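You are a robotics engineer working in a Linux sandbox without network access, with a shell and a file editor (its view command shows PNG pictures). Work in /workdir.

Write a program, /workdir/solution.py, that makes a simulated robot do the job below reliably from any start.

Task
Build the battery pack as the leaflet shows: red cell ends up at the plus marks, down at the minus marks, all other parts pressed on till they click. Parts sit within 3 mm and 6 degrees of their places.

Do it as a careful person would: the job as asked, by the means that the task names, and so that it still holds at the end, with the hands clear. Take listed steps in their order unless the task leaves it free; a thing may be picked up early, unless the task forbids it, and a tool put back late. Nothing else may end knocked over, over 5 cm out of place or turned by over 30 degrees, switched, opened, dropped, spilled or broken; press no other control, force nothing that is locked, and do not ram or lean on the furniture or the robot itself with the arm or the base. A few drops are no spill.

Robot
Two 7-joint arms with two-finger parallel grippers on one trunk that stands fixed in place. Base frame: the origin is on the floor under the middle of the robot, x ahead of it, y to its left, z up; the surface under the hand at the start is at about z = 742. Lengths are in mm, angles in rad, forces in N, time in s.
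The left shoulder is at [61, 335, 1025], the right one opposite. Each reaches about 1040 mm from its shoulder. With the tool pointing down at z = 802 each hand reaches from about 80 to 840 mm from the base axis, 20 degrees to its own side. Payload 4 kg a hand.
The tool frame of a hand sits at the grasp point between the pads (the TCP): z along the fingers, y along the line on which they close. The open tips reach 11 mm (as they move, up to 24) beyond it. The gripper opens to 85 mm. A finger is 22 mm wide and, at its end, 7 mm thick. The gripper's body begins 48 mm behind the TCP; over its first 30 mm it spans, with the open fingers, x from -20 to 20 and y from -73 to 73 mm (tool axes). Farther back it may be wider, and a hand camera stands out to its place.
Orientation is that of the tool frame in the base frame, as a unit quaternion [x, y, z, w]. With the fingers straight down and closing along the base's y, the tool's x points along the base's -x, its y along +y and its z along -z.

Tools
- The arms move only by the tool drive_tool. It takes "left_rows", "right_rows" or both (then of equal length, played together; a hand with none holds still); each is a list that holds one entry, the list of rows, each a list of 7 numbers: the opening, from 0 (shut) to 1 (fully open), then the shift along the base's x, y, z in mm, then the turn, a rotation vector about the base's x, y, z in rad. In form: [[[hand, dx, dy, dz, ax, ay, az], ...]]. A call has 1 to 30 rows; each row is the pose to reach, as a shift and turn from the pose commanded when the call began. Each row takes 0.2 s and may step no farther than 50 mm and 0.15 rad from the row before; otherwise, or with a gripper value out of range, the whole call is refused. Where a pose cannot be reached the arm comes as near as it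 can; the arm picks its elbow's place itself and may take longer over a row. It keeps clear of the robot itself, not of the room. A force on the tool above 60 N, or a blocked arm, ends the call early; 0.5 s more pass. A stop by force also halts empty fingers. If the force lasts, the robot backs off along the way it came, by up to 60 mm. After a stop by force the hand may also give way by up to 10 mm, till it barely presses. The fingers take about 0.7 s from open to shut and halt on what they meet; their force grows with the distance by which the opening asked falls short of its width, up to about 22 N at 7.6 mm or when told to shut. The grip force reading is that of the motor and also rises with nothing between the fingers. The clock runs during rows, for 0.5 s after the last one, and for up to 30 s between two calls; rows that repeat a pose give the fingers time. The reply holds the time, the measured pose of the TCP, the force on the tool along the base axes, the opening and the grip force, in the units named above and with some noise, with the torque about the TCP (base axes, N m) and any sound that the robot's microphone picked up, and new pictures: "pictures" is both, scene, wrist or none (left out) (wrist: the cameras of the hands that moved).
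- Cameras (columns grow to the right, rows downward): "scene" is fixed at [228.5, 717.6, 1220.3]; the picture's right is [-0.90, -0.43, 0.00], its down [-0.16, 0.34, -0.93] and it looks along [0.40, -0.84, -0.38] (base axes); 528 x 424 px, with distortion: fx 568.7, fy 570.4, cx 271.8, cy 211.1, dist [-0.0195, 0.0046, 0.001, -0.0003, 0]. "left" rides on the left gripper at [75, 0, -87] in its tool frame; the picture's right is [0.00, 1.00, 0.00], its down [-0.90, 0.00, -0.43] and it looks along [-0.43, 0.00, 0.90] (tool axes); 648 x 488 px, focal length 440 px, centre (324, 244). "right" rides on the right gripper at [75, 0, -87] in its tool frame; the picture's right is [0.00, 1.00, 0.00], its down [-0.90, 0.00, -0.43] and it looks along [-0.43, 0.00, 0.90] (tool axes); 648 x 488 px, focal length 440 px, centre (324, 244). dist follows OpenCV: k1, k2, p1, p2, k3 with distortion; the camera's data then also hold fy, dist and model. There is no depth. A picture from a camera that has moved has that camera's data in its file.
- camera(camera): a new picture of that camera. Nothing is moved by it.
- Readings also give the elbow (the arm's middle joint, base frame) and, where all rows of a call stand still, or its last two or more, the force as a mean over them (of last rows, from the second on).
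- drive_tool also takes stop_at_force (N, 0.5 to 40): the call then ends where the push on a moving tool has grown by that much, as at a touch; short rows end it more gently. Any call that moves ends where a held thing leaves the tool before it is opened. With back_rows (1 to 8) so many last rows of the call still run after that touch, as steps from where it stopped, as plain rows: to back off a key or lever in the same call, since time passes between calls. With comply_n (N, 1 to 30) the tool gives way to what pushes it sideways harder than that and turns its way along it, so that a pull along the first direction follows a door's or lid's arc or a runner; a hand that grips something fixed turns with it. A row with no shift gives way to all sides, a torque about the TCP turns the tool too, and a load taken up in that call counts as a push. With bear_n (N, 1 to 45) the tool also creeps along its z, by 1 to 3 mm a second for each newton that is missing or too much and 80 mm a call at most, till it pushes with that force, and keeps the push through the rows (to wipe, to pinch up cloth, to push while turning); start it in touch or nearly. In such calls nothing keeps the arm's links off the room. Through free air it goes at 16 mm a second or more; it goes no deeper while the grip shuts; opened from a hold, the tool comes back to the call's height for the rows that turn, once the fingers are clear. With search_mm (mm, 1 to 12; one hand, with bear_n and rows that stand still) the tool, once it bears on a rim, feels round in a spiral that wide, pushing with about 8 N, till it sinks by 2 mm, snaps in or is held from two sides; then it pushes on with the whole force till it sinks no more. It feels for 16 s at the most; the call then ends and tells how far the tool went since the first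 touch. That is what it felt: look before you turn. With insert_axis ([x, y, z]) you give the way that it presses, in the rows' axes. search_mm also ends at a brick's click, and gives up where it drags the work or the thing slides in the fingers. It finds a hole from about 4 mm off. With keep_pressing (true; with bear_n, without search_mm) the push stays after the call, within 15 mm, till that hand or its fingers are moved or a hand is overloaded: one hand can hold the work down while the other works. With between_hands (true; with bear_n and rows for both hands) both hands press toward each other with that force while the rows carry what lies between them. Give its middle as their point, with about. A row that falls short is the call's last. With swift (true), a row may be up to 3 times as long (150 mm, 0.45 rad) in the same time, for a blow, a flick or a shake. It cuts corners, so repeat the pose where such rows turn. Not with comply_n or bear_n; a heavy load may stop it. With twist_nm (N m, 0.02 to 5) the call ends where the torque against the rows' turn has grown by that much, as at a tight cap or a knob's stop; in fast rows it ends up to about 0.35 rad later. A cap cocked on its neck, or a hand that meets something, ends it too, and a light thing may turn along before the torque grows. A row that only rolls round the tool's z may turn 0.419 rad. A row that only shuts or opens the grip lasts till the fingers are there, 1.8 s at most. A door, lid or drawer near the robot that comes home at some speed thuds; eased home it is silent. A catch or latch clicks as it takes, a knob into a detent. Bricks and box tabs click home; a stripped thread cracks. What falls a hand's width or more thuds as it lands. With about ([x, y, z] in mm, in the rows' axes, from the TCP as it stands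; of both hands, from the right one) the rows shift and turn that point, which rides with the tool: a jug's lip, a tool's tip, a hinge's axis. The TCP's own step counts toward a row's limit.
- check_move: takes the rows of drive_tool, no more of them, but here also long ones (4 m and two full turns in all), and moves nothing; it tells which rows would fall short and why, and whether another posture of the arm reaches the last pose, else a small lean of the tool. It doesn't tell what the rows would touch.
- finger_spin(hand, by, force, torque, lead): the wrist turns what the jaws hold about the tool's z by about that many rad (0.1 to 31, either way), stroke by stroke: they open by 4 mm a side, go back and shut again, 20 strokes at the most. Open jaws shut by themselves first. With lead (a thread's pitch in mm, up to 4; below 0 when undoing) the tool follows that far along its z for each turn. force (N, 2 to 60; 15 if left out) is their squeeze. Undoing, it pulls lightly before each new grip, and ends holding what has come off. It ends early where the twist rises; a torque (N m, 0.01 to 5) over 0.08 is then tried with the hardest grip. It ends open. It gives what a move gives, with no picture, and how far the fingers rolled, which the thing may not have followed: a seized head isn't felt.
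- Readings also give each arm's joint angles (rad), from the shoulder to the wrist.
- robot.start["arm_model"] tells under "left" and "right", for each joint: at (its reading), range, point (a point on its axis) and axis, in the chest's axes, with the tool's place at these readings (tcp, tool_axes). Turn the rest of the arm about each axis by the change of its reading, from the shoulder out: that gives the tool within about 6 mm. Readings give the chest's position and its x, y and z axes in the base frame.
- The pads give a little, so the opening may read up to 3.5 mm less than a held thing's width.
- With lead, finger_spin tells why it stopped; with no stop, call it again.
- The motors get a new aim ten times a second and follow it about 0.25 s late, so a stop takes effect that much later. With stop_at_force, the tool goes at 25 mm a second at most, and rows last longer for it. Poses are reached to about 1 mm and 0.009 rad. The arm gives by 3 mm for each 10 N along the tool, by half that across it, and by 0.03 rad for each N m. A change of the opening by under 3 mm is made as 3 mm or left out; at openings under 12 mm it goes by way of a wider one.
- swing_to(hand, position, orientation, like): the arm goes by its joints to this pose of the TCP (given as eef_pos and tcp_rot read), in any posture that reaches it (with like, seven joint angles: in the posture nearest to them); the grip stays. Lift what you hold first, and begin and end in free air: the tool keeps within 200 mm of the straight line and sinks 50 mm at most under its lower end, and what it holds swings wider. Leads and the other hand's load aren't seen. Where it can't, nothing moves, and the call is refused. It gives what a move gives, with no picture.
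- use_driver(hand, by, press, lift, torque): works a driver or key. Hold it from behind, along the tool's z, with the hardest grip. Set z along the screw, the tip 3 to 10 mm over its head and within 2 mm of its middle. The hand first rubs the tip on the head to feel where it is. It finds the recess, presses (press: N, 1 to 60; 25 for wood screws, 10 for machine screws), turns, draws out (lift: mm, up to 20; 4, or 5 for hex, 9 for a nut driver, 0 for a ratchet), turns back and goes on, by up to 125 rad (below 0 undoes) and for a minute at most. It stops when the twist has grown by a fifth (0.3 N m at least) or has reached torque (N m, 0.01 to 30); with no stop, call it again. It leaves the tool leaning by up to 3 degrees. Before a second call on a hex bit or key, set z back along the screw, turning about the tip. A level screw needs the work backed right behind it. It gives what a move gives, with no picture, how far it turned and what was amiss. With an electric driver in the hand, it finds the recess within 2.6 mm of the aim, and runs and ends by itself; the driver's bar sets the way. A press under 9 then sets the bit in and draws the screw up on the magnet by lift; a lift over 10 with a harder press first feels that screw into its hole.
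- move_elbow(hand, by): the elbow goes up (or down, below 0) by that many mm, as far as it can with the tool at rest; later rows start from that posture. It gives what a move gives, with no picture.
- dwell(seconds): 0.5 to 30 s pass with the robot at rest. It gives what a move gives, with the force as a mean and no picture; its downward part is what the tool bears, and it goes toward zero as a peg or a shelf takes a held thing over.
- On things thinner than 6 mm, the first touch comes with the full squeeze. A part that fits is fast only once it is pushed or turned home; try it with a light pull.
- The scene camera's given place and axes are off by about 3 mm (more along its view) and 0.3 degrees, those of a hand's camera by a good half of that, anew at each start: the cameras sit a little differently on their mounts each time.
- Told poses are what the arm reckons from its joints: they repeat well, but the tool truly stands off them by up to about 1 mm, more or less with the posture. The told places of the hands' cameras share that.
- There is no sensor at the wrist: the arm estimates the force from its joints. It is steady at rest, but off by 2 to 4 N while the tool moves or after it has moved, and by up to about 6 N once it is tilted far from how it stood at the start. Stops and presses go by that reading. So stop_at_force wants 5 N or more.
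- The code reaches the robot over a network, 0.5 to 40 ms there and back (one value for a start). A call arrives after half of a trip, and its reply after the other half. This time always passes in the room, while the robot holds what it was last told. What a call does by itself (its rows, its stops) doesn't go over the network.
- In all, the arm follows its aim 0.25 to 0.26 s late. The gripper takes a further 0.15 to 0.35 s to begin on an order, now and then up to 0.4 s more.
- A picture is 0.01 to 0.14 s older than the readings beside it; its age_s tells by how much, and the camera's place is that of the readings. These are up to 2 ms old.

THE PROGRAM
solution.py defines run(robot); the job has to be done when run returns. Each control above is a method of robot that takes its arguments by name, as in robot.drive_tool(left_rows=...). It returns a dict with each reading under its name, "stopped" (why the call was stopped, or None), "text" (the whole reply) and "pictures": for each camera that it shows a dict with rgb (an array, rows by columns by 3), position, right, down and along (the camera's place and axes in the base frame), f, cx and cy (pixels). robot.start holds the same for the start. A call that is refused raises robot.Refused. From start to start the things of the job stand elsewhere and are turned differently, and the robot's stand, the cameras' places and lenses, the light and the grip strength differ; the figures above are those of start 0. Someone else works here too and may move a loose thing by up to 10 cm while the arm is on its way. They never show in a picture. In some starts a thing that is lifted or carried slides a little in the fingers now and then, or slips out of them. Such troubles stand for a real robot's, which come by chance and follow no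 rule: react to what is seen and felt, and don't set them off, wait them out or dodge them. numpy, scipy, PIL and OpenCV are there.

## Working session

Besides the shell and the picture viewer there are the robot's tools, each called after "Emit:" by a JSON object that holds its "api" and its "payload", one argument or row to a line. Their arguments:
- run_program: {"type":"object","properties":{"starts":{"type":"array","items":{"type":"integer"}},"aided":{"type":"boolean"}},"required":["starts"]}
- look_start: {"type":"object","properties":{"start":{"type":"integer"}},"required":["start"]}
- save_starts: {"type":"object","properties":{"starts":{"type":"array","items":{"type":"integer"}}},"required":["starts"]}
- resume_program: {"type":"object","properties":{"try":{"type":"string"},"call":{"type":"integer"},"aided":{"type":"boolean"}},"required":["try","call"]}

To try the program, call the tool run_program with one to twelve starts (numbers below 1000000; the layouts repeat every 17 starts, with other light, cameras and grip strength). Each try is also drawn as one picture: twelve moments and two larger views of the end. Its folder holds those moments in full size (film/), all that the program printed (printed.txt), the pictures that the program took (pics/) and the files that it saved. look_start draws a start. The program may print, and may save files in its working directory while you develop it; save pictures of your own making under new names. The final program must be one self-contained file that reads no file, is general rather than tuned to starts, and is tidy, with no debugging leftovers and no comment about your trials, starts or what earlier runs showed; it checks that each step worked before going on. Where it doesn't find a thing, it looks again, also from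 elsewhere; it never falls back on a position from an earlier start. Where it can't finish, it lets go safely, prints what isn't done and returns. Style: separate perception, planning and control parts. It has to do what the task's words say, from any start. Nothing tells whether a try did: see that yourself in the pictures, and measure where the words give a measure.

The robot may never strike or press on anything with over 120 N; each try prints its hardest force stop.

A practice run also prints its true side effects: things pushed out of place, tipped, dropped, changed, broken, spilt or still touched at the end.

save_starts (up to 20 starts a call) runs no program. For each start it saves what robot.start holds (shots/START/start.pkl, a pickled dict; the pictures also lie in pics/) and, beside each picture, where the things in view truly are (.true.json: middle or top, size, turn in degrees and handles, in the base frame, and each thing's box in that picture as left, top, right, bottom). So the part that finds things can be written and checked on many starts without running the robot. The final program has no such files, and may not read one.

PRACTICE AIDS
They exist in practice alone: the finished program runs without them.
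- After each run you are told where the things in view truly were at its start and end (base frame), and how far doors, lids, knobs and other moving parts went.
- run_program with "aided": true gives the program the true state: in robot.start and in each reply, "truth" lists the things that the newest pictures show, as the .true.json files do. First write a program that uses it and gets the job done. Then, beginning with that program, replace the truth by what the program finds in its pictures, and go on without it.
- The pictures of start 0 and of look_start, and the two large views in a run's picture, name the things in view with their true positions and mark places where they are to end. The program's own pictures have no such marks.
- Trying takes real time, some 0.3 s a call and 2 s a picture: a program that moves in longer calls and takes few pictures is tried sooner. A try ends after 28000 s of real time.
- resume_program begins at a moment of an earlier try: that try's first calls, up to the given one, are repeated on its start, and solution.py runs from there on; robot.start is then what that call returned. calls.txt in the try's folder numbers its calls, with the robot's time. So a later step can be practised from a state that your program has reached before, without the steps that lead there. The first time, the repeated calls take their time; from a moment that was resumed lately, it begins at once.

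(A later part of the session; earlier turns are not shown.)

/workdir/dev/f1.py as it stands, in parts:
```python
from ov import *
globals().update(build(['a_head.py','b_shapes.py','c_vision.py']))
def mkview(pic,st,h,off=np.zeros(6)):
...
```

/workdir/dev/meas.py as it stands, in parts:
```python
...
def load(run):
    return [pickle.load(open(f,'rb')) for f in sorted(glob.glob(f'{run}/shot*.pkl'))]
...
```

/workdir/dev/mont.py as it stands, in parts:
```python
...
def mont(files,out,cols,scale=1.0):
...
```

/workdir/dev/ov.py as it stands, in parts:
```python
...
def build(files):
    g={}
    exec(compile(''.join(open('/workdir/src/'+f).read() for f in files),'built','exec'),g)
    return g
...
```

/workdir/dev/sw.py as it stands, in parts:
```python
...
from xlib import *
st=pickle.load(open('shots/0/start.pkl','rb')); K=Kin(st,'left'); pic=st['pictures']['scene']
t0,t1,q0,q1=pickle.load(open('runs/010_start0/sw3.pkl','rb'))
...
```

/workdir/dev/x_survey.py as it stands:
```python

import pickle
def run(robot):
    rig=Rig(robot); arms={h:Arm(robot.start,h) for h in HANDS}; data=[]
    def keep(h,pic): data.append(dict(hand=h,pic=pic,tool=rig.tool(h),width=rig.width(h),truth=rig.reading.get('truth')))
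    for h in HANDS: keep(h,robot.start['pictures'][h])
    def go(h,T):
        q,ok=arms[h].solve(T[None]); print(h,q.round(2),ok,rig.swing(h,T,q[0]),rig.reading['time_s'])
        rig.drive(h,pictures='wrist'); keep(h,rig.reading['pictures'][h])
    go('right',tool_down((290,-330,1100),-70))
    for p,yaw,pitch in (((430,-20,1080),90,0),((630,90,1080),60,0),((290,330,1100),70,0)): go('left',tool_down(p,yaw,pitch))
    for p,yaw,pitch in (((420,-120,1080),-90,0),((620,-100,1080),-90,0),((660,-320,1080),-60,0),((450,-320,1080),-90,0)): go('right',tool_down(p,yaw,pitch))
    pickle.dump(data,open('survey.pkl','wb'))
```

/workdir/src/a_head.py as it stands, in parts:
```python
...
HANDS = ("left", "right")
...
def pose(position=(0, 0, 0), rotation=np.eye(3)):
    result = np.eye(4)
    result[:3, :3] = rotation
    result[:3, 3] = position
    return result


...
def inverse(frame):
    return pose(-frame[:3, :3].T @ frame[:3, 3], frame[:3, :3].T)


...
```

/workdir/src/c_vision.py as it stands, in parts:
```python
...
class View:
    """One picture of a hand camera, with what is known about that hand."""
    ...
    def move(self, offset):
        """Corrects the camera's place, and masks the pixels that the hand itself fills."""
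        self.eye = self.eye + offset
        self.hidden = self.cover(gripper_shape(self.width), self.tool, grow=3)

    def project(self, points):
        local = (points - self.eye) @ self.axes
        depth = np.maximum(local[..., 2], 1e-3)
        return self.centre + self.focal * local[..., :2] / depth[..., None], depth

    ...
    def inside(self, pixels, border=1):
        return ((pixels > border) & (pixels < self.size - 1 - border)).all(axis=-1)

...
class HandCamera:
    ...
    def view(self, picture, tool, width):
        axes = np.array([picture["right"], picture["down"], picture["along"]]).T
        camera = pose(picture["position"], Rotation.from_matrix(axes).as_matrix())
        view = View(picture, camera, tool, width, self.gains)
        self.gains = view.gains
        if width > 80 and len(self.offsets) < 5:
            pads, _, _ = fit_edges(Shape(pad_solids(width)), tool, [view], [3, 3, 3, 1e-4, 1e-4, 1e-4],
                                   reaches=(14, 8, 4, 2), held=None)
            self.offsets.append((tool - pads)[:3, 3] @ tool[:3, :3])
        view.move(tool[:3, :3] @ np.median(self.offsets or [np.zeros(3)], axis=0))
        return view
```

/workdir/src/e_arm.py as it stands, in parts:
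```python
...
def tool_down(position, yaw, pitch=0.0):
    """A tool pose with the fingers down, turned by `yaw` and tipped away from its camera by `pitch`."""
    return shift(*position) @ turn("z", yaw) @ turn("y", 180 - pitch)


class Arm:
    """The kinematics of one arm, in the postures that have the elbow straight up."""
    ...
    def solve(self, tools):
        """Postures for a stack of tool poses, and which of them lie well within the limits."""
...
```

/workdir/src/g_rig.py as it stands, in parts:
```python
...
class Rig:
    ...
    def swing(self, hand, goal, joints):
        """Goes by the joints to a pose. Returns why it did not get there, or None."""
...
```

View /workdir/dev/m1.png

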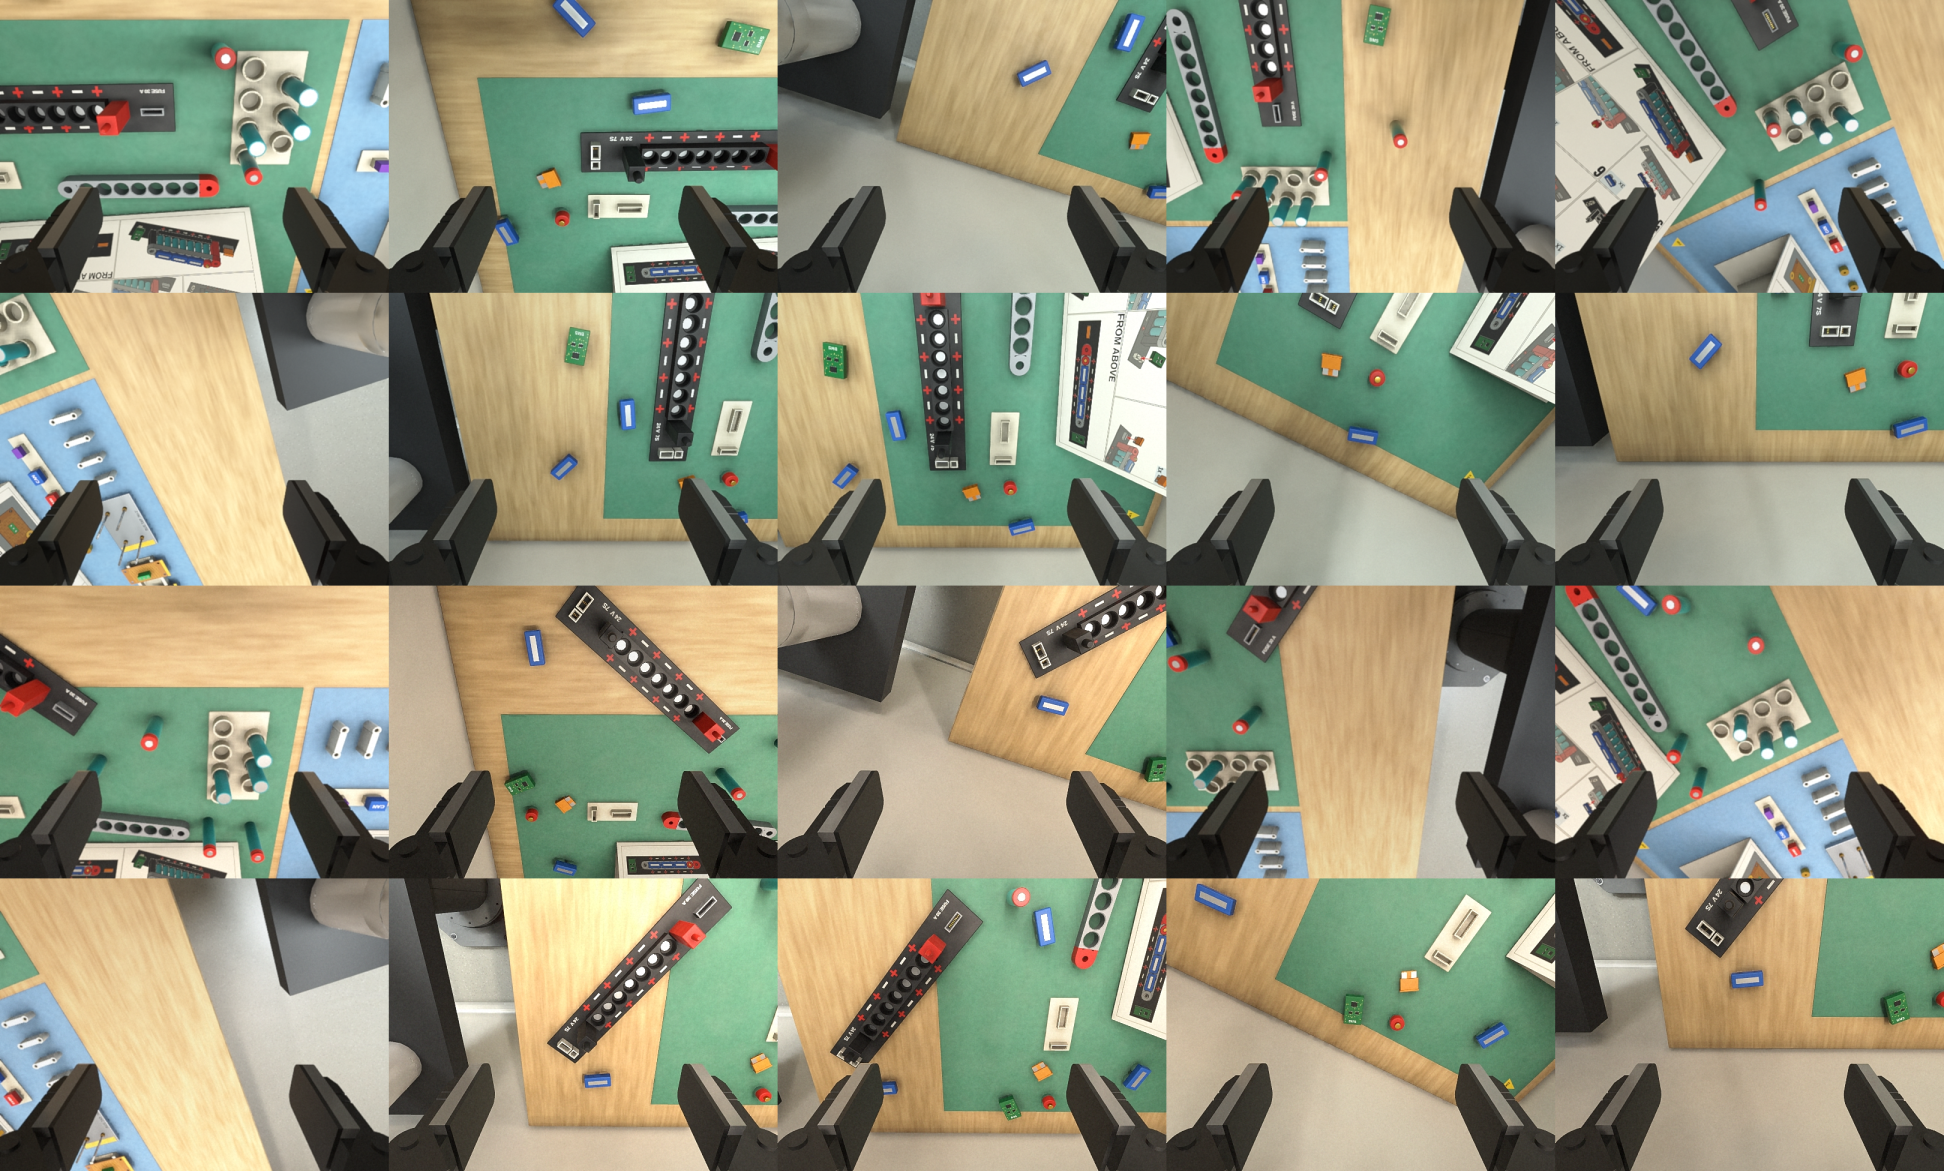

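```bash
cd /workdir && cat > dev/cov.py <<'EOF'
from ov import *
globals().update(build(['a_head.py','b_shapes.py','c_vision.py','e_arm.py']))
st=pickle.load(open('shots/0/start.pkl','rb')); arms={h:Arm(st,h) for h in HANDS}
d=pickle.load(open('runs/011_start0/survey.pkl','rb'))[3]; p=d['pic']
mount=inverse(d['tool'])@pose(p['position'],np.array([p['right'],p['down'],p['along']]).T); print(mount.round(3))
X,Y=np.mgrid[1000:200:-4,400:-620:-4]; P=np.dstack([X,Y,X*0+760.]).reshape(-1,3)
def cov(L):
    n=np.zeros(len(P))
    for h,pos,yaw,pitch in L:
        T=tool_down(pos,yaw,pitch); q,ok=arms[h].solve(T[None]); print(h,q.round(2),ok)
        v=View(p,T@mount,T,85,np.ones(3,np.float32)); v.move(0)
        px,dep=v.project(P); ins=v.inside(px,15); c=np.clip(px,0,v.size-1).astype(int)
        n+=ins&~v.hidden[c[:,1],c[:,0]]&(np.linalg.norm(P-v.eye,axis=1)<640)
    im=np.array([(0,0,255),(0,160,255),(0,220,0),(220,220,0),(255,255,255)],np.uint8)[np.minimum(n,4).astype(int)].reshape(*X.shape,3)
    im=cv2.resize(im,None,fx=3,fy=3,interpolation=cv2.INTER_NEAREST)
    for x in range(300,1000,100): cv2.line(im,(0,(1000-x)*3//4),(999,(1000-x)*3//4),(0,0,0)); cv2.putText(im,str(x),(0,(1000-x)*3//4),0,.5,(0,0,0))
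    for y in range(-600,400,100): cv2.line(im,((400-y)*3//4,0),((400-y)*3//4,999),(0,0,0)); cv2.putText(im,str(y),((400-y)*3//4,12),0,.5,(0,0,0))
    return im
A=[('right',(290,-330,1100),-70,0),('left',(400,-20,1080),90,0),('left',(480,170,1080),40,0),('left',(630,70,1070),35,0),('left',(290,330,1100),70,0),
('right',(400,-80,1080),-90,0),('right',(610,-70,1070),-25,0),('right',(670,-290,1070),-40,0),('right',(500,-250,1080),-80,0)]
mont([cov(A)],'dev/m1.png',1)
EOF
python dev/cov.py
```

```text
[[ 1.0000e-03 -9.0300e-01 -4.3000e-01  7.5325e+01]
 [ 1.0000e+00  1.0000e-03  0.0000e+00  4.2500e-01]
 [ 0.0000e+00 -4.3000e-01  9.0300e-01 -8.8396e+01]
 [ 0.0000e+00  0.0000e+00  0.0000e+00  1.0000e+00]]
right [[-0.01 -0.2   0.    1.86  0.    1.48  1.93]] [ True]
left [[0.8  0.43 0.   1.2  0.   1.51 0.77]] [ True]
left [[0.36 0.33 0.   1.34 0.   1.47 2.08]] [ True]
left [[0.43 0.88 0.   0.41 0.   1.85 2.11]] [ True]
left [[-0.01 -0.2   0.    1.86 -0.    1.48  1.93]] [ True]
right [[0.63 0.26 0.   1.44 0.   1.44 0.94]] [ True]
right [[ 0.44  0.79  0.    0.59 -0.    1.76  2.27]] [ True]
right [[ 0.06  0.8   0.    0.57 -0.    1.77  2.38]] [ True]
right [[0.18 0.33 0.   1.35 0.   1.46 1.57]] [ True]
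```

View /workdir/dev/m1.png

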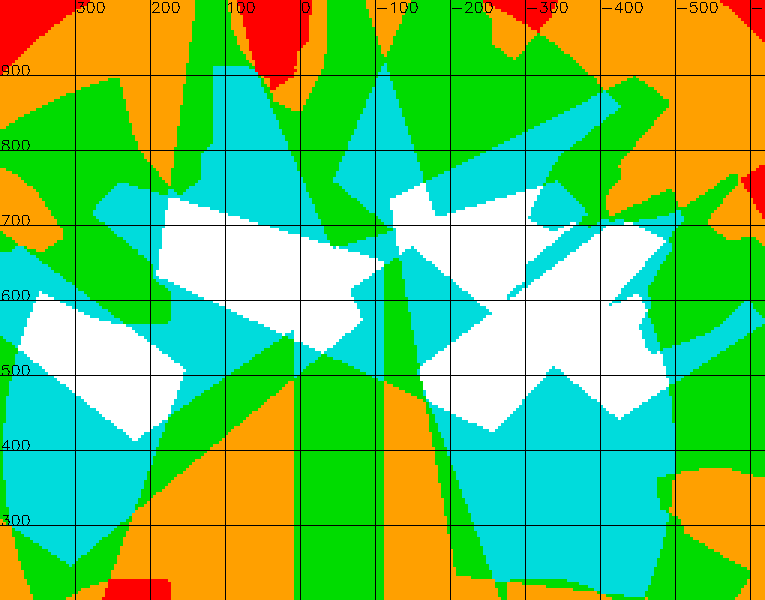

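```bash
cd /workdir && python - <<'EOF'
p='dev/x_survey.py'; s=open(p).read()
s=s.replace("(((430,-20,1080),90,0),((630,90,1080),60,0),((290,330,1100),70,0))","(((480,170,1080),40,0),((630,70,1070),35,0),((400,-20,1080),90,0),((290,330,1100),70,0))")
s=s.replace("(((420,-120,1080),-90,0),((620,-100,1080),-90,0),((660,-320,1080),-60,0),((450,-320,1080),-90,0))","(((400,-80,1080),-90,0),((500,-250,1080),-80,0),((670,-290,1070),-40,0),((610,-70,1070),-25,0))")
s=s.replace("print(h,q.round(2),ok,rig.swing(h,T,q[0]),rig.reading['time_s'])","w=rig.swing(h,T,q[0]); w and print(w)")
open(p,'w').write(s)
EOF
cat src/a_head.py src/b_shapes.py src/c_vision.py src/e_arm.py src/g_rig.py dev/x_survey.py > solution.py
```

```text
(no output)
```

Emit:
{"api": "run_program", "payload": {
  "starts": [0,1,2,3,4,5,6,7,8],
  "aided": true
}}

```text
start 0: the program ran to its end; ended at 34 s after 18 calls; force stops 0; side effects: none; picture: runs/012_start0/film.png
truly, at the start (base frame, mm): battery pack base middle [569.0, -111.0, 783.0], turned -89.0 degrees; teal battery cell middle [371.0, 68.0, 775.0], turned 99.0 degrees; teal battery cell middle [494.0, 126.0, 777.0], turned 106.0 degrees; teal battery cell middle [593.0, 167.0, 781.0], turned -90.0 degrees; teal battery cell middle [633.0, 167.0, 781.0], turned -90.0 degrees; teal battery cell middle [533.0, 215.0, 781.0], turned -90.0 degrees; teal battery cell middle [573.0, 215.0, 781.0], turned -90.0 degrees; teal battery cell middle [716.0, 278.0, 777.0], turned -76.0 degrees; upper cell holder middle [688.0, 10.0, 751.0], turned -89.0 degrees; blue cell link middle [718.0, -418.0, 753.0], turned 19.0 degrees; blue cell link middle [382.0, -297.0, 751.0], turned 46.0 degrees; blue cell link middle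 [490.0, -195.0, 753.0], turned 97.0 degrees; red terminal cap middle [688.0, -322.0, 756.0], turned 62.0 degrees; green protection module middle [408.0, -89.0, 750.0], turned 169.0 degrees; orange blade fuse middle [617.0, -342.0, 747.0], turned -160.0 degrees; cell rack middle [573.0, 191.0, 752.0], turned 0.0 degrees
truly, at the end (base frame, mm): battery pack base middle [569.0, -111.0, 783.0], turned -89.0 degrees; teal battery cell middle [371.0, 68.0, 775.0], turned 99.0 degrees; teal battery cell middle [494.0, 126.0, 777.0], turned 106.0 degrees; teal battery cell middle [593.0, 167.0, 781.0], turned -90.0 degrees; teal battery cell middle [633.0, 167.0, 781.0], turned -90.0 degrees; teal battery cell middle [533.0, 215.0, 781.0], turned -90.0 degrees; teal battery cell middle [573.0, 215.0, 781.0], turned -90.0 degrees; teal battery cell middle [716.0, 278.0, 777.0], turned -76.0 degrees; upper cell holder middle [688.0, 10.0, 751.0], turned -89.0 degrees; blue cell link middle [718.0, -418.0, 753.0], turned 19.0 degrees; blue cell link middle [382.0, -297.0, 751.0], turned 46.0 degrees; blue cell link middle [490.0, -195.0, 753.0], turned 97.0 degrees; red terminal cap middle [688.0, -322.0, 756.0], turned 62.0 degrees; green protection module middle [408.0, -89.0, 750.0], turned 169.0 degrees; orange blade fuse middle [617.0, -342.0, 747.0], turned -160.0 degrees; leaflet middle [844.0, -18.0, 875.0], turned -85.0 degrees

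start 1: the program ran to its end; ended at 45 s after 18 calls; force stops 0; side effects: none; picture: runs/012_start1/film.png
truly, at the start (base frame, mm): battery pack base middle [568.0, -72.0, 783.0], turned -90.0 degrees; teal battery cell middle [497.0, 135.0, 777.0], turned 168.0 degrees; teal battery cell middle [553.0, 167.0, 781.0], turned -90.0 degrees; teal battery cell middle [593.0, 167.0, 781.0], turned -90.0 degrees; teal battery cell middle [640.0, 115.0, 777.0], turned 52.0 degrees; teal battery cell middle [533.0, 215.0, 781.0], turned -90.0 degrees; teal battery cell middle [573.0, 215.0, 781.0], turned -90.0 degrees; teal battery cell middle [773.0, 255.0, 777.0], turned 160.0 degrees; upper cell holder middle [434.0, -77.0, 749.0], turned -86.0 degrees; blue cell link middle [552.0, -294.0, 753.0], turned -115.0 degrees; blue cell link middle [751.0, -302.0, 753.0], turned 168.0 degrees; blue cell link middle [406.0, -258.0, 751.0], turned 19.0 degrees; red terminal cap middle [651.0, -341.0, 756.0], turned 25.0 degrees; green protection module middle [659.0, -96.0, 752.0], turned -107.0 degrees; orange blade fuse middle [425.0, -311.0, 745.0], turned -27.0 degrees; cell rack middle [573.0, 191.0, 752.0], turned 0.0 degrees
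truly, at the end (base frame, mm): battery pack base middle [568.0, -72.0, 783.0], turned -90.0 degrees; teal battery cell middle [497.0, 135.0, 777.0], turned 168.0 degrees; teal battery cell middle [553.0, 167.0, 781.0], turned -90.0 degrees; teal battery cell middle [593.0, 167.0, 781.0], turned -90.0 degrees; teal battery cell middle [640.0, 115.0, 777.0], turned 52.0 degrees; teal battery cell middle [533.0, 215.0, 781.0], turned -90.0 degrees; teal battery cell middle [573.0, 215.0, 781.0], turned -90.0 degrees; teal battery cell middle [773.0, 255.0, 777.0], turned 160.0 degrees; upper cell holder middle [434.0, -77.0, 749.0], turned -86.0 degrees; blue cell link middle [552.0, -294.0, 753.0], turned -115.0 degrees; blue cell link middle [751.0, -302.0, 753.0], turned 168.0 degrees; blue cell link middle [406.0, -258.0, 751.0], turned 19.0 degrees; red terminal cap middle [651.0, -341.0, 756.0], turned 25.0 degrees; green protection module middle [659.0, -96.0, 752.0], turned -107.0 degrees; orange blade fuse middle [425.0, -311.0, 745.0], turned -27.0 degrees; leaflet middle [818.0, -35.0, 875.0], turned -89.0 degrees

start 2: the program ran to its end; ended at 36 s after 18 calls; force stops 0; side effects: none; picture: runs/012_start2/film.png
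truly, at the start (base frame, mm): battery pack base middle [672.0, -180.0, 783.0], turned -90.0 degrees; teal battery cell middle [587.0, -87.0, 777.0], turned 118.0 degrees; teal battery cell middle [648.0, 78.0, 781.0], turned -88.0 degrees; teal battery cell middle [687.0, 79.0, 781.0], turned -88.0 degrees; teal battery cell middle [757.0, 35.0, 777.0], turned -149.0 degrees; teal battery cell middle [626.0, 125.0, 781.0], turned -88.0 degrees; teal battery cell middle [666.0, 126.0, 781.0], turned -88.0 degrees; teal battery cell middle [802.0, 103.0, 777.0], turned -14.0 degrees; upper cell holder middle [773.0, -130.0, 751.0], turned -81.0 degrees; blue cell link middle [449.0, -233.0, 751.0], turned 109.0 degrees; blue cell link middle [509.0, -109.0, 751.0], turned -17.0 degrees; blue cell link middle [590.0, -354.0, 753.0], turned 135.0 degrees; red terminal cap middle [595.0, -138.0, 756.0], turned -54.0 degrees; green protection module middle [698.0, -442.0, 752.0], turned 123.0 degrees; orange blade fuse middle [617.0, -443.0, 747.0], turned -55.0 degrees; cell rack middle [667.0, 102.0, 752.0], turned 2.0 degrees
truly, at the end (base frame, mm): battery pack base middle [672.0, -180.0, 783.0], turned -90.0 degrees; teal battery cell middle [587.0, -87.0, 777.0], turned 118.0 degrees; teal battery cell middle [648.0, 78.0, 781.0], turned -88.0 degrees; teal battery cell middle [687.0, 79.0, 781.0], turned -88.0 degrees; teal battery cell middle [757.0, 35.0, 777.0], turned -149.0 degrees; teal battery cell middle [626.0, 125.0, 781.0], turned -88.0 degrees; teal battery cell middle [666.0, 126.0, 781.0], turned -88.0 degrees; teal battery cell middle [802.0, 103.0, 777.0], turned -14.0 degrees; upper cell holder middle [773.0, -130.0, 751.0], turned -81.0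 degrees; blue cell link middle [449.0, -233.0, 751.0], turned 109.0 degrees; blue cell link middle [509.0, -109.0, 751.0], turned -17.0 degrees; blue cell link middle [590.0, -354.0, 753.0], turned 135.0 degrees; red terminal cap middle [595.0, -138.0, 756.0], turned -54.0 degrees; green protection module middle [698.0, -442.0, 752.0], turned 123.0 degrees; orange blade fuse middle [617.0, -443.0, 747.0], turned -55.0 degrees; cell rack middle [667.0, 102.0, 752.0], turned 2.0 degrees

start 3: the program ran to its end; ended at 35 s after 18 calls; force stops 0; side effects: none; picture: runs/012_start3/film.png
truly, at the start (base frame, mm): battery pack base middle [561.0, -113.0, 783.0], turned -95.0 degrees; teal battery cell middle [579.0, 103.0, 777.0], turned 121.0 degrees; teal battery cell middle [568.0, 191.0, 781.0], turned -94.0 degrees; teal battery cell middle [608.0, 188.0, 781.0], turned -94.0 degrees; teal battery cell middle [759.0, 192.0, 777.0], turned -148.0 degrees; teal battery cell middle [551.0, 240.0, 781.0], turned -94.0 degrees; teal battery cell middle [591.0, 238.0, 781.0], turned -94.0 degrees; teal battery cell middle [662.0, 238.0, 781.0], turned 35.0 degrees; upper cell holder middle [685.0, 3.0, 751.0], turned -87.0 degrees; blue cell link middle [387.0, -30.0, 751.0], turned -56.0 degrees; blue cell link middle [568.0, -378.0, 753.0], turned -2.0 degrees; blue cell link middle [810.0, -367.0, 753.0], turned 85.0 degrees; red terminal cap middle [477.0, -162.0, 756.0], turned 128.0 degrees; green protection module middle [411.0, -344.0, 750.0], turned 149.0 degrees; orange blade fuse middle [362.0, -207.0, 745.0], turned -23.0 degrees; white spacer bar middle [533.0, 336.0, 754.0], turned -93.0 degrees
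truly, at the end (base frame, mm): battery pack base middle [561.0, -113.0, 783.0], turned -95.0 degrees; teal battery cell middle [579.0, 103.0, 777.0], turned 121.0 degrees; teal battery cell middle [568.0, 191.0, 781.0], turned -94.0 degrees; teal battery cell middle [759.0, 192.0, 777.0], turned -148.0 degrees; teal battery cell middle [551.0, 240.0, 781.0], turned -94.0 degrees; upper cell holder middle [685.0, 3.0, 751.0], turned -87.0 degrees; blue cell link middle [568.0, -378.0, 753.0], turned -2.0 degrees; blue cell link middle [810.0, -367.0, 753.0], turned 85.0 degrees; red terminal cap middle [477.0, -162.0, 756.0], turned 128.0 degrees; green protection module middle [411.0, -344.0, 750.0], turned 149.0 degrees; orange blade fuse middle [362.0, -207.0, 745.0], turned -23.0 degrees; leaflet middle [828.0, -94.0, 875.0], turned -89.0 degrees; fuse stand middle [673.0, -228.0, 750.0], turned 0.0 degrees; white spacer bar middle [533.0, 336.0, 754.0], turned -93.0 degrees; white spacer bar middle [533.0, 382.0, 754.0], turned -91.0 degrees; cell rack middle [589.0, 214.0, 752.0], turned -4.0 degrees

start 4: the program ran to its end; ended at 36 s after 18 calls; force stops 0; side effects: none; picture: runs/012_start4/film.png
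truly, at the start (base frame, mm): battery pack base middle [615.0, -113.0, 783.0], turned -92.0 degrees; teal battery cell middle [443.0, 7.0, 775.0], turned 104.0 degrees; teal battery cell middle [620.0, 121.0, 781.0], turned -93.0 degrees; teal battery cell middle [660.0, 119.0, 781.0], turned -93.0 degrees; teal battery cell middle [700.0, 117.0, 781.0], turned -93.0 degrees; teal battery cell middle [602.0, 170.0, 781.0], turned -93.0 degrees; teal battery cell middle [642.0, 168.0, 781.0], turned -93.0 degrees; teal battery cell middle [725.0, 254.0, 777.0], turned -48.0 degrees; upper cell holder middle [732.0, -59.0, 751.0], turned -96.0 degrees; blue cell link middle [430.0, -162.0, 751.0], turned 168.0 degrees; blue cell link middle [373.0, -231.0, 751.0], turned 130.0 degrees; blue cell link middle [642.0, -343.0, 753.0], turned 100.0 degrees; red terminal cap middle [542.0, -199.0, 756.0], turned -69.0 degrees; green protection module middle [562.0, -376.0, 752.0], turned -14.0 degrees; orange blade fuse middle [461.0, -289.0, 745.0], turned -77.0 degrees; white spacer bar middle [583.0, 286.0, 754.0], turned -93.0 degrees
truly, at the end (base frame, mm): battery pack base middle [615.0, -113.0, 783.0], turned -92.0 degrees; teal battery cell middle [443.0, 7.0, 775.0], turned 104.0 degrees; teal battery cell middle [620.0, 121.0, 781.0], turned -93.0 degrees; teal battery cell middle [660.0, 119.0, 781.0], turned -93.0 degrees; teal battery cell middle [700.0, 117.0, 781.0], turned -93.0 degrees; teal battery cell middle [602.0, 170.0, 781.0], turned -93.0 degrees; teal battery cell middle [642.0, 168.0, 781.0], turned -93.0 degrees; teal battery cell middle [725.0, 254.0, 777.0], turned -48.0 degrees; upper cell holder middle [732.0, -59.0, 751.0], turned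 -96.0 degrees; blue cell link middle [430.0, -162.0, 751.0], turned 168.0 degrees; blue cell link middle [642.0, -343.0, 753.0], turned 100.0 degrees; red terminal cap middle [542.0, -199.0, 756.0], turned -69.0 degrees; green protection module middle [562.0, -376.0, 752.0], turned -14.0 degrees; orange blade fuse middle [461.0, -289.0, 745.0], turned -77.0 degrees; leaflet middle [881.0, -114.0, 875.0], turned -91.0 degrees; cell rack middle [641.0, 144.0, 752.0], turned -3.0 degrees

start 5: the program ran to its end; ended at 35 s after 18 calls; force stops 0; side effects: none; picture: runs/012_start5/film.png
truly, at the start (base frame, mm): battery pack base middle [352.0, 29.0, 781.0], turned -85.0 degrees; teal battery cell middle [512.0, 22.0, 777.0], turned -100.0 degrees; teal battery cell middle [553.0, 167.0, 781.0], turned -90.0 degrees; teal battery cell middle [593.0, 167.0, 781.0], turned -90.0 degrees; teal battery cell middle [558.0, 87.0, 777.0], turned -45.0 degrees; teal battery cell middle [533.0, 215.0, 781.0], turned -90.0 degrees; teal battery cell middle [573.0, 215.0, 781.0], turned -90.0 degrees; teal battery cell middle [736.0, 172.0, 777.0], turned -6.0 degrees; upper cell holder middle [659.0, 8.0, 751.0], turned -93.0 degrees; blue cell link middle [420.0, -202.0, 751.0], turned -131.0 degrees; blue cell link middle [544.0, -146.0, 753.0], turned -23.0 degrees; blue cell link middle [549.0, -90.0, 753.0], turned 4.0 degrees; red terminal cap middle [511.0, -348.0, 756.0], turned -70.0 degrees; green protection module middle [444.0, -280.0, 751.0], turned 56.0 degrees; orange blade fuse middle [572.0, -247.0, 748.0], turned 17.0 degrees; cell rack middle [573.0, 191.0, 752.0], turned 0.0 degrees
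truly, at the end (base frame, mm): battery pack base middle [352.0, 29.0, 781.0], turned -85.0 degrees; teal battery cell middle [512.0, 22.0, 777.0], turned -100.0 degrees; teal battery cell middle [553.0, 167.0, 781.0], turned -90.0 degrees; teal battery cell middle [593.0, 167.0, 781.0], turned -90.0 degrees; teal battery cell middle [558.0, 87.0, 777.0], turned -45.0 degrees; teal battery cell middle [533.0, 215.0, 781.0], turned -90.0 degrees; teal battery cell middle [573.0, 215.0, 781.0], turned -90.0 degrees; teal battery cell middle [736.0, 172.0, 777.0], turned -6.0 degrees; upper cell holder middle [659.0, 8.0, 751.0], turned -93.0 degrees; blue cell link middle [420.0, -202.0, 751.0], turned -131.0 degrees; blue cell link middle [544.0, -146.0, 753.0], turned -23.0 degrees; blue cell link middle [549.0, -90.0, 753.0], turned 4.0 degrees; red terminal cap middle [511.0, -348.0, 756.0], turned -70.0 degrees; green protection module middle [444.0, -280.0, 751.0], turned 56.0 degrees; orange blade fuse middle [572.0, -247.0, 748.0], turned 17.0 degrees; leaflet middle [841.0, -117.0, 875.0], turned -96.0 degrees

start 6: the program ran to its end; ended at 34 s after 18 calls; force stops 0; side effects: none; picture: runs/012_start6/film.png
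truly, at the start (base frame, mm): battery pack base middle [388.0, -23.0, 783.0], turned -113.0 degrees; teal battery cell middle [527.0, 183.0, 781.0], turned -89.0 degrees; teal battery cell middle [576.0, 111.0, 752.0], turned -177.0 degrees; teal battery cell middle [607.0, 186.0, 781.0], turned -89.0 degrees; teal battery cell middle [713.0, 87.0, 777.0], turned 75.0 degrees; teal battery cell middle [546.0, 232.0, 781.0], turned -89.0 degrees; teal battery cell middle [586.0, 233.0, 781.0], turned -89.0 degrees; teal battery cell middle [721.0, 202.0, 777.0], turned -87.0 degrees; upper cell holder middle [668.0, -21.0, 751.0], turned -90.0 degrees; blue cell link middle [417.0, -260.0, 751.0], turned 5.0 degrees; blue cell link middle [582.0, -48.0, 753.0], turned -29.0 degrees; blue cell link middle [780.0, -334.0, 753.0], turned -161.0 degrees; red terminal cap middle [617.0, -306.0, 756.0], turned 173.0 degrees; green protection module middle [558.0, -304.0, 752.0], turned 4.0 degrees; orange blade fuse middle [568.0, -201.0, 747.0], turned -137.0 degrees; fuse stand middle [673.0, -228.0, 750.0], turned 0.0 degrees
truly, at the end (base frame, mm): battery pack base middle [388.0, -23.0, 783.0], turned -113.0 degrees; teal battery cell middle [527.0, 183.0, 781.0], turned -89.0 degrees; teal battery cell middle [576.0, 111.0, 752.0], turned -177.0 degrees; teal battery cell middle [607.0, 186.0, 781.0], turned -89.0 degrees; teal battery cell middle [713.0, 87.0, 777.0], turned 75.0 degrees; teal battery cell middle [546.0, 232.0, 781.0], turned -89.0 degrees; teal battery cell middle [586.0, 233.0, 781.0], turned -89.0 degrees; teal battery cell middle [721.0, 202.0, 777.0], turned -87.0 degrees; upper cell holder middle [668.0, -21.0, 751.0], turned -90.0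 degrees; blue cell link middle [417.0, -260.0, 751.0], turned 5.0 degrees; blue cell link middle [582.0, -48.0, 753.0], turned -29.0 degrees; blue cell link middle [780.0, -334.0, 753.0], turned -161.0 degrees; red terminal cap middle [617.0, -306.0, 756.0], turned 173.0 degrees; green protection module middle [558.0, -304.0, 752.0], turned 4.0 degrees; orange blade fuse middle [568.0, -201.0, 747.0], turned -137.0 degrees; leaflet middle [852.0, -17.0, 875.0], turned -92.0 degrees

start 7: the program ran to its end; ended at 56 s after 18 calls; force stops 0; side effects: none; picture: runs/012_start7/film.png
truly, at the start (base frame, mm): battery pack base middle [585.0, -189.0, 783.0], turned -91.0 degrees; teal battery cell middle [300.0, -46.0, 775.0], turned 147.0 degrees; teal battery cell middle [553.0, 67.0, 781.0], turned -90.0 degrees; teal battery cell middle [593.0, 67.0, 781.0], turned -90.0 degrees; teal battery cell middle [643.0, 25.0, 777.0], turned 4.0 degrees; teal battery cell middle [533.0, 115.0, 781.0], turned -90.0 degrees; teal battery cell middle [573.0, 115.0, 781.0], turned -90.0 degrees; teal battery cell middle [659.0, 177.0, 777.0], turned -107.0 degrees; upper cell holder middle [684.0, -138.0, 751.0], turned -91.0 degrees; blue cell link middle [690.0, -473.0, 753.0], turned 62.0 degrees; blue cell link middle [481.0, -484.0, 753.0], turned 90.0 degrees; blue cell link middle [557.0, -469.0, 753.0], turned 89.0 degrees; red terminal cap middle [625.0, -476.0, 756.0], turned 77.0 degrees; green protection module middle [490.0, -158.0, 752.0], turned 163.0 degrees; orange blade fuse middle [812.0, -471.0, 747.0], turned 45.0 degrees; bus tap base middle [548.0, 499.0, 782.0], turned -90.0 degrees
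truly, at the end (base frame, mm): battery pack base middle [585.0, -189.0, 783.0], turned -91.0 degrees; teal battery cell middle [300.0, -46.0, 775.0], turned 147.0 degrees; teal battery cell middle [553.0, 67.0, 781.0], turned -90.0 degrees; teal battery cell middle [593.0, 67.0, 781.0], turned -90.0 degrees; teal battery cell middle [643.0, 25.0, 777.0], turned 4.0 degrees; teal battery cell middle [533.0, 115.0, 781.0], turned -90.0 degrees; teal battery cell middle [573.0, 115.0, 781.0], turned -90.0 degrees; teal battery cell middle [659.0, 177.0, 777.0], turned -107.0 degrees; upper cell holder middle [684.0, -138.0, 751.0], turned -91.0 degrees; blue cell link middle [690.0, -473.0, 753.0], turned 62.0 degrees; blue cell link middle [557.0, -469.0, 753.0], turned 89.0 degrees; red terminal cap middle [625.0, -476.0, 756.0], turned 77.0 degrees; green protection module middle [490.0, -158.0, 752.0], turned 163.0 degrees; orange blade fuse middle [812.0, -471.0, 747.0], turned 45.0 degrees; leaflet middle [832.0, -163.0, 875.0], turned -95.0 degrees; cell rack middle [573.0, 91.0, 752.0], turned 0.0 degrees

start 8: the program ran to its end; ended at 36 s after 18 calls; force stops 0; side effects: none; picture: runs/012_start8/film.png
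truly, at the start (base frame, mm): battery pack base middle [568.0, -172.0, 783.0], turned -90.0 degrees; teal battery cell middle [496.0, 7.0, 777.0], turned -129.0 degrees; teal battery cell middle [561.0, 64.0, 781.0], turned -92.0 degrees; teal battery cell middle [601.0, 63.0, 781.0], turned -92.0 degrees; teal battery cell middle [700.0, 47.0, 766.0], turned -125.0 degrees; teal battery cell middle [543.0, 113.0, 781.0], turned -92.0 degrees; teal battery cell middle [583.0, 111.0, 781.0], turned -92.0 degrees; teal battery cell middle [713.0, 105.0, 752.0], turned 85.0 degrees; upper cell holder middle [371.0, -83.0, 750.0], turned -4.0 degrees; blue cell link middle [682.0, -496.0, 753.0], turned 24.0 degrees; blue cell link middle [404.0, -212.0, 751.0], turned -168.0 degrees; blue cell link middle [521.0, -438.0, 753.0], turned 57.0 degrees; red terminal cap middle [411.0, -384.0, 754.0], turned -4.0 degrees; green protection module middle [637.0, -428.0, 752.0], turned 47.0 degrees; orange blade fuse middle [496.0, -359.0, 747.0], turned -50.0 degrees; cell rack middle [582.0, 87.0, 752.0], turned -2.0 degrees
truly, at the end (base frame, mm): battery pack base middle [568.0, -172.0, 783.0], turned -90.0 degrees; teal battery cell middle [561.0, 64.0, 781.0], turned -92.0 degrees; teal battery cell middle [601.0, 63.0, 781.0], turned -92.0 degrees; teal battery cell middle [700.0, 47.0, 766.0], turned -125.0 degrees; teal battery cell middle [583.0, 111.0, 781.0], turned -92.0 degrees; teal battery cell middle [713.0, 105.0, 752.0], turned 85.0 degrees; upper cell holder middle [371.0, -83.0, 750.0], turned -4.0 degrees; blue cell link middle [682.0, -496.0, 753.0], turned 24.0 degrees; blue cell link middle [521.0, -438.0, 753.0], turned 57.0 degrees; red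 terminal cap middle [411.0, -384.0, 754.0], turned -4.0 degrees; green protection module middle [637.0, -428.0, 752.0], turned 47.0 degrees; orange blade fuse middle [496.0, -359.0, 747.0], turned -50.0 degrees; leaflet middle [827.0, -145.0, 875.0], turned -87.0 degrees; cell rack middle [582.0, 87.0, 752.0], turned -2.0 degrees; fuse stand middle [673.0, -327.0, 750.0], turned 0.0 degrees; white spacer bar middle [533.0, 328.0, 754.0], turned -89.0 degrees
```

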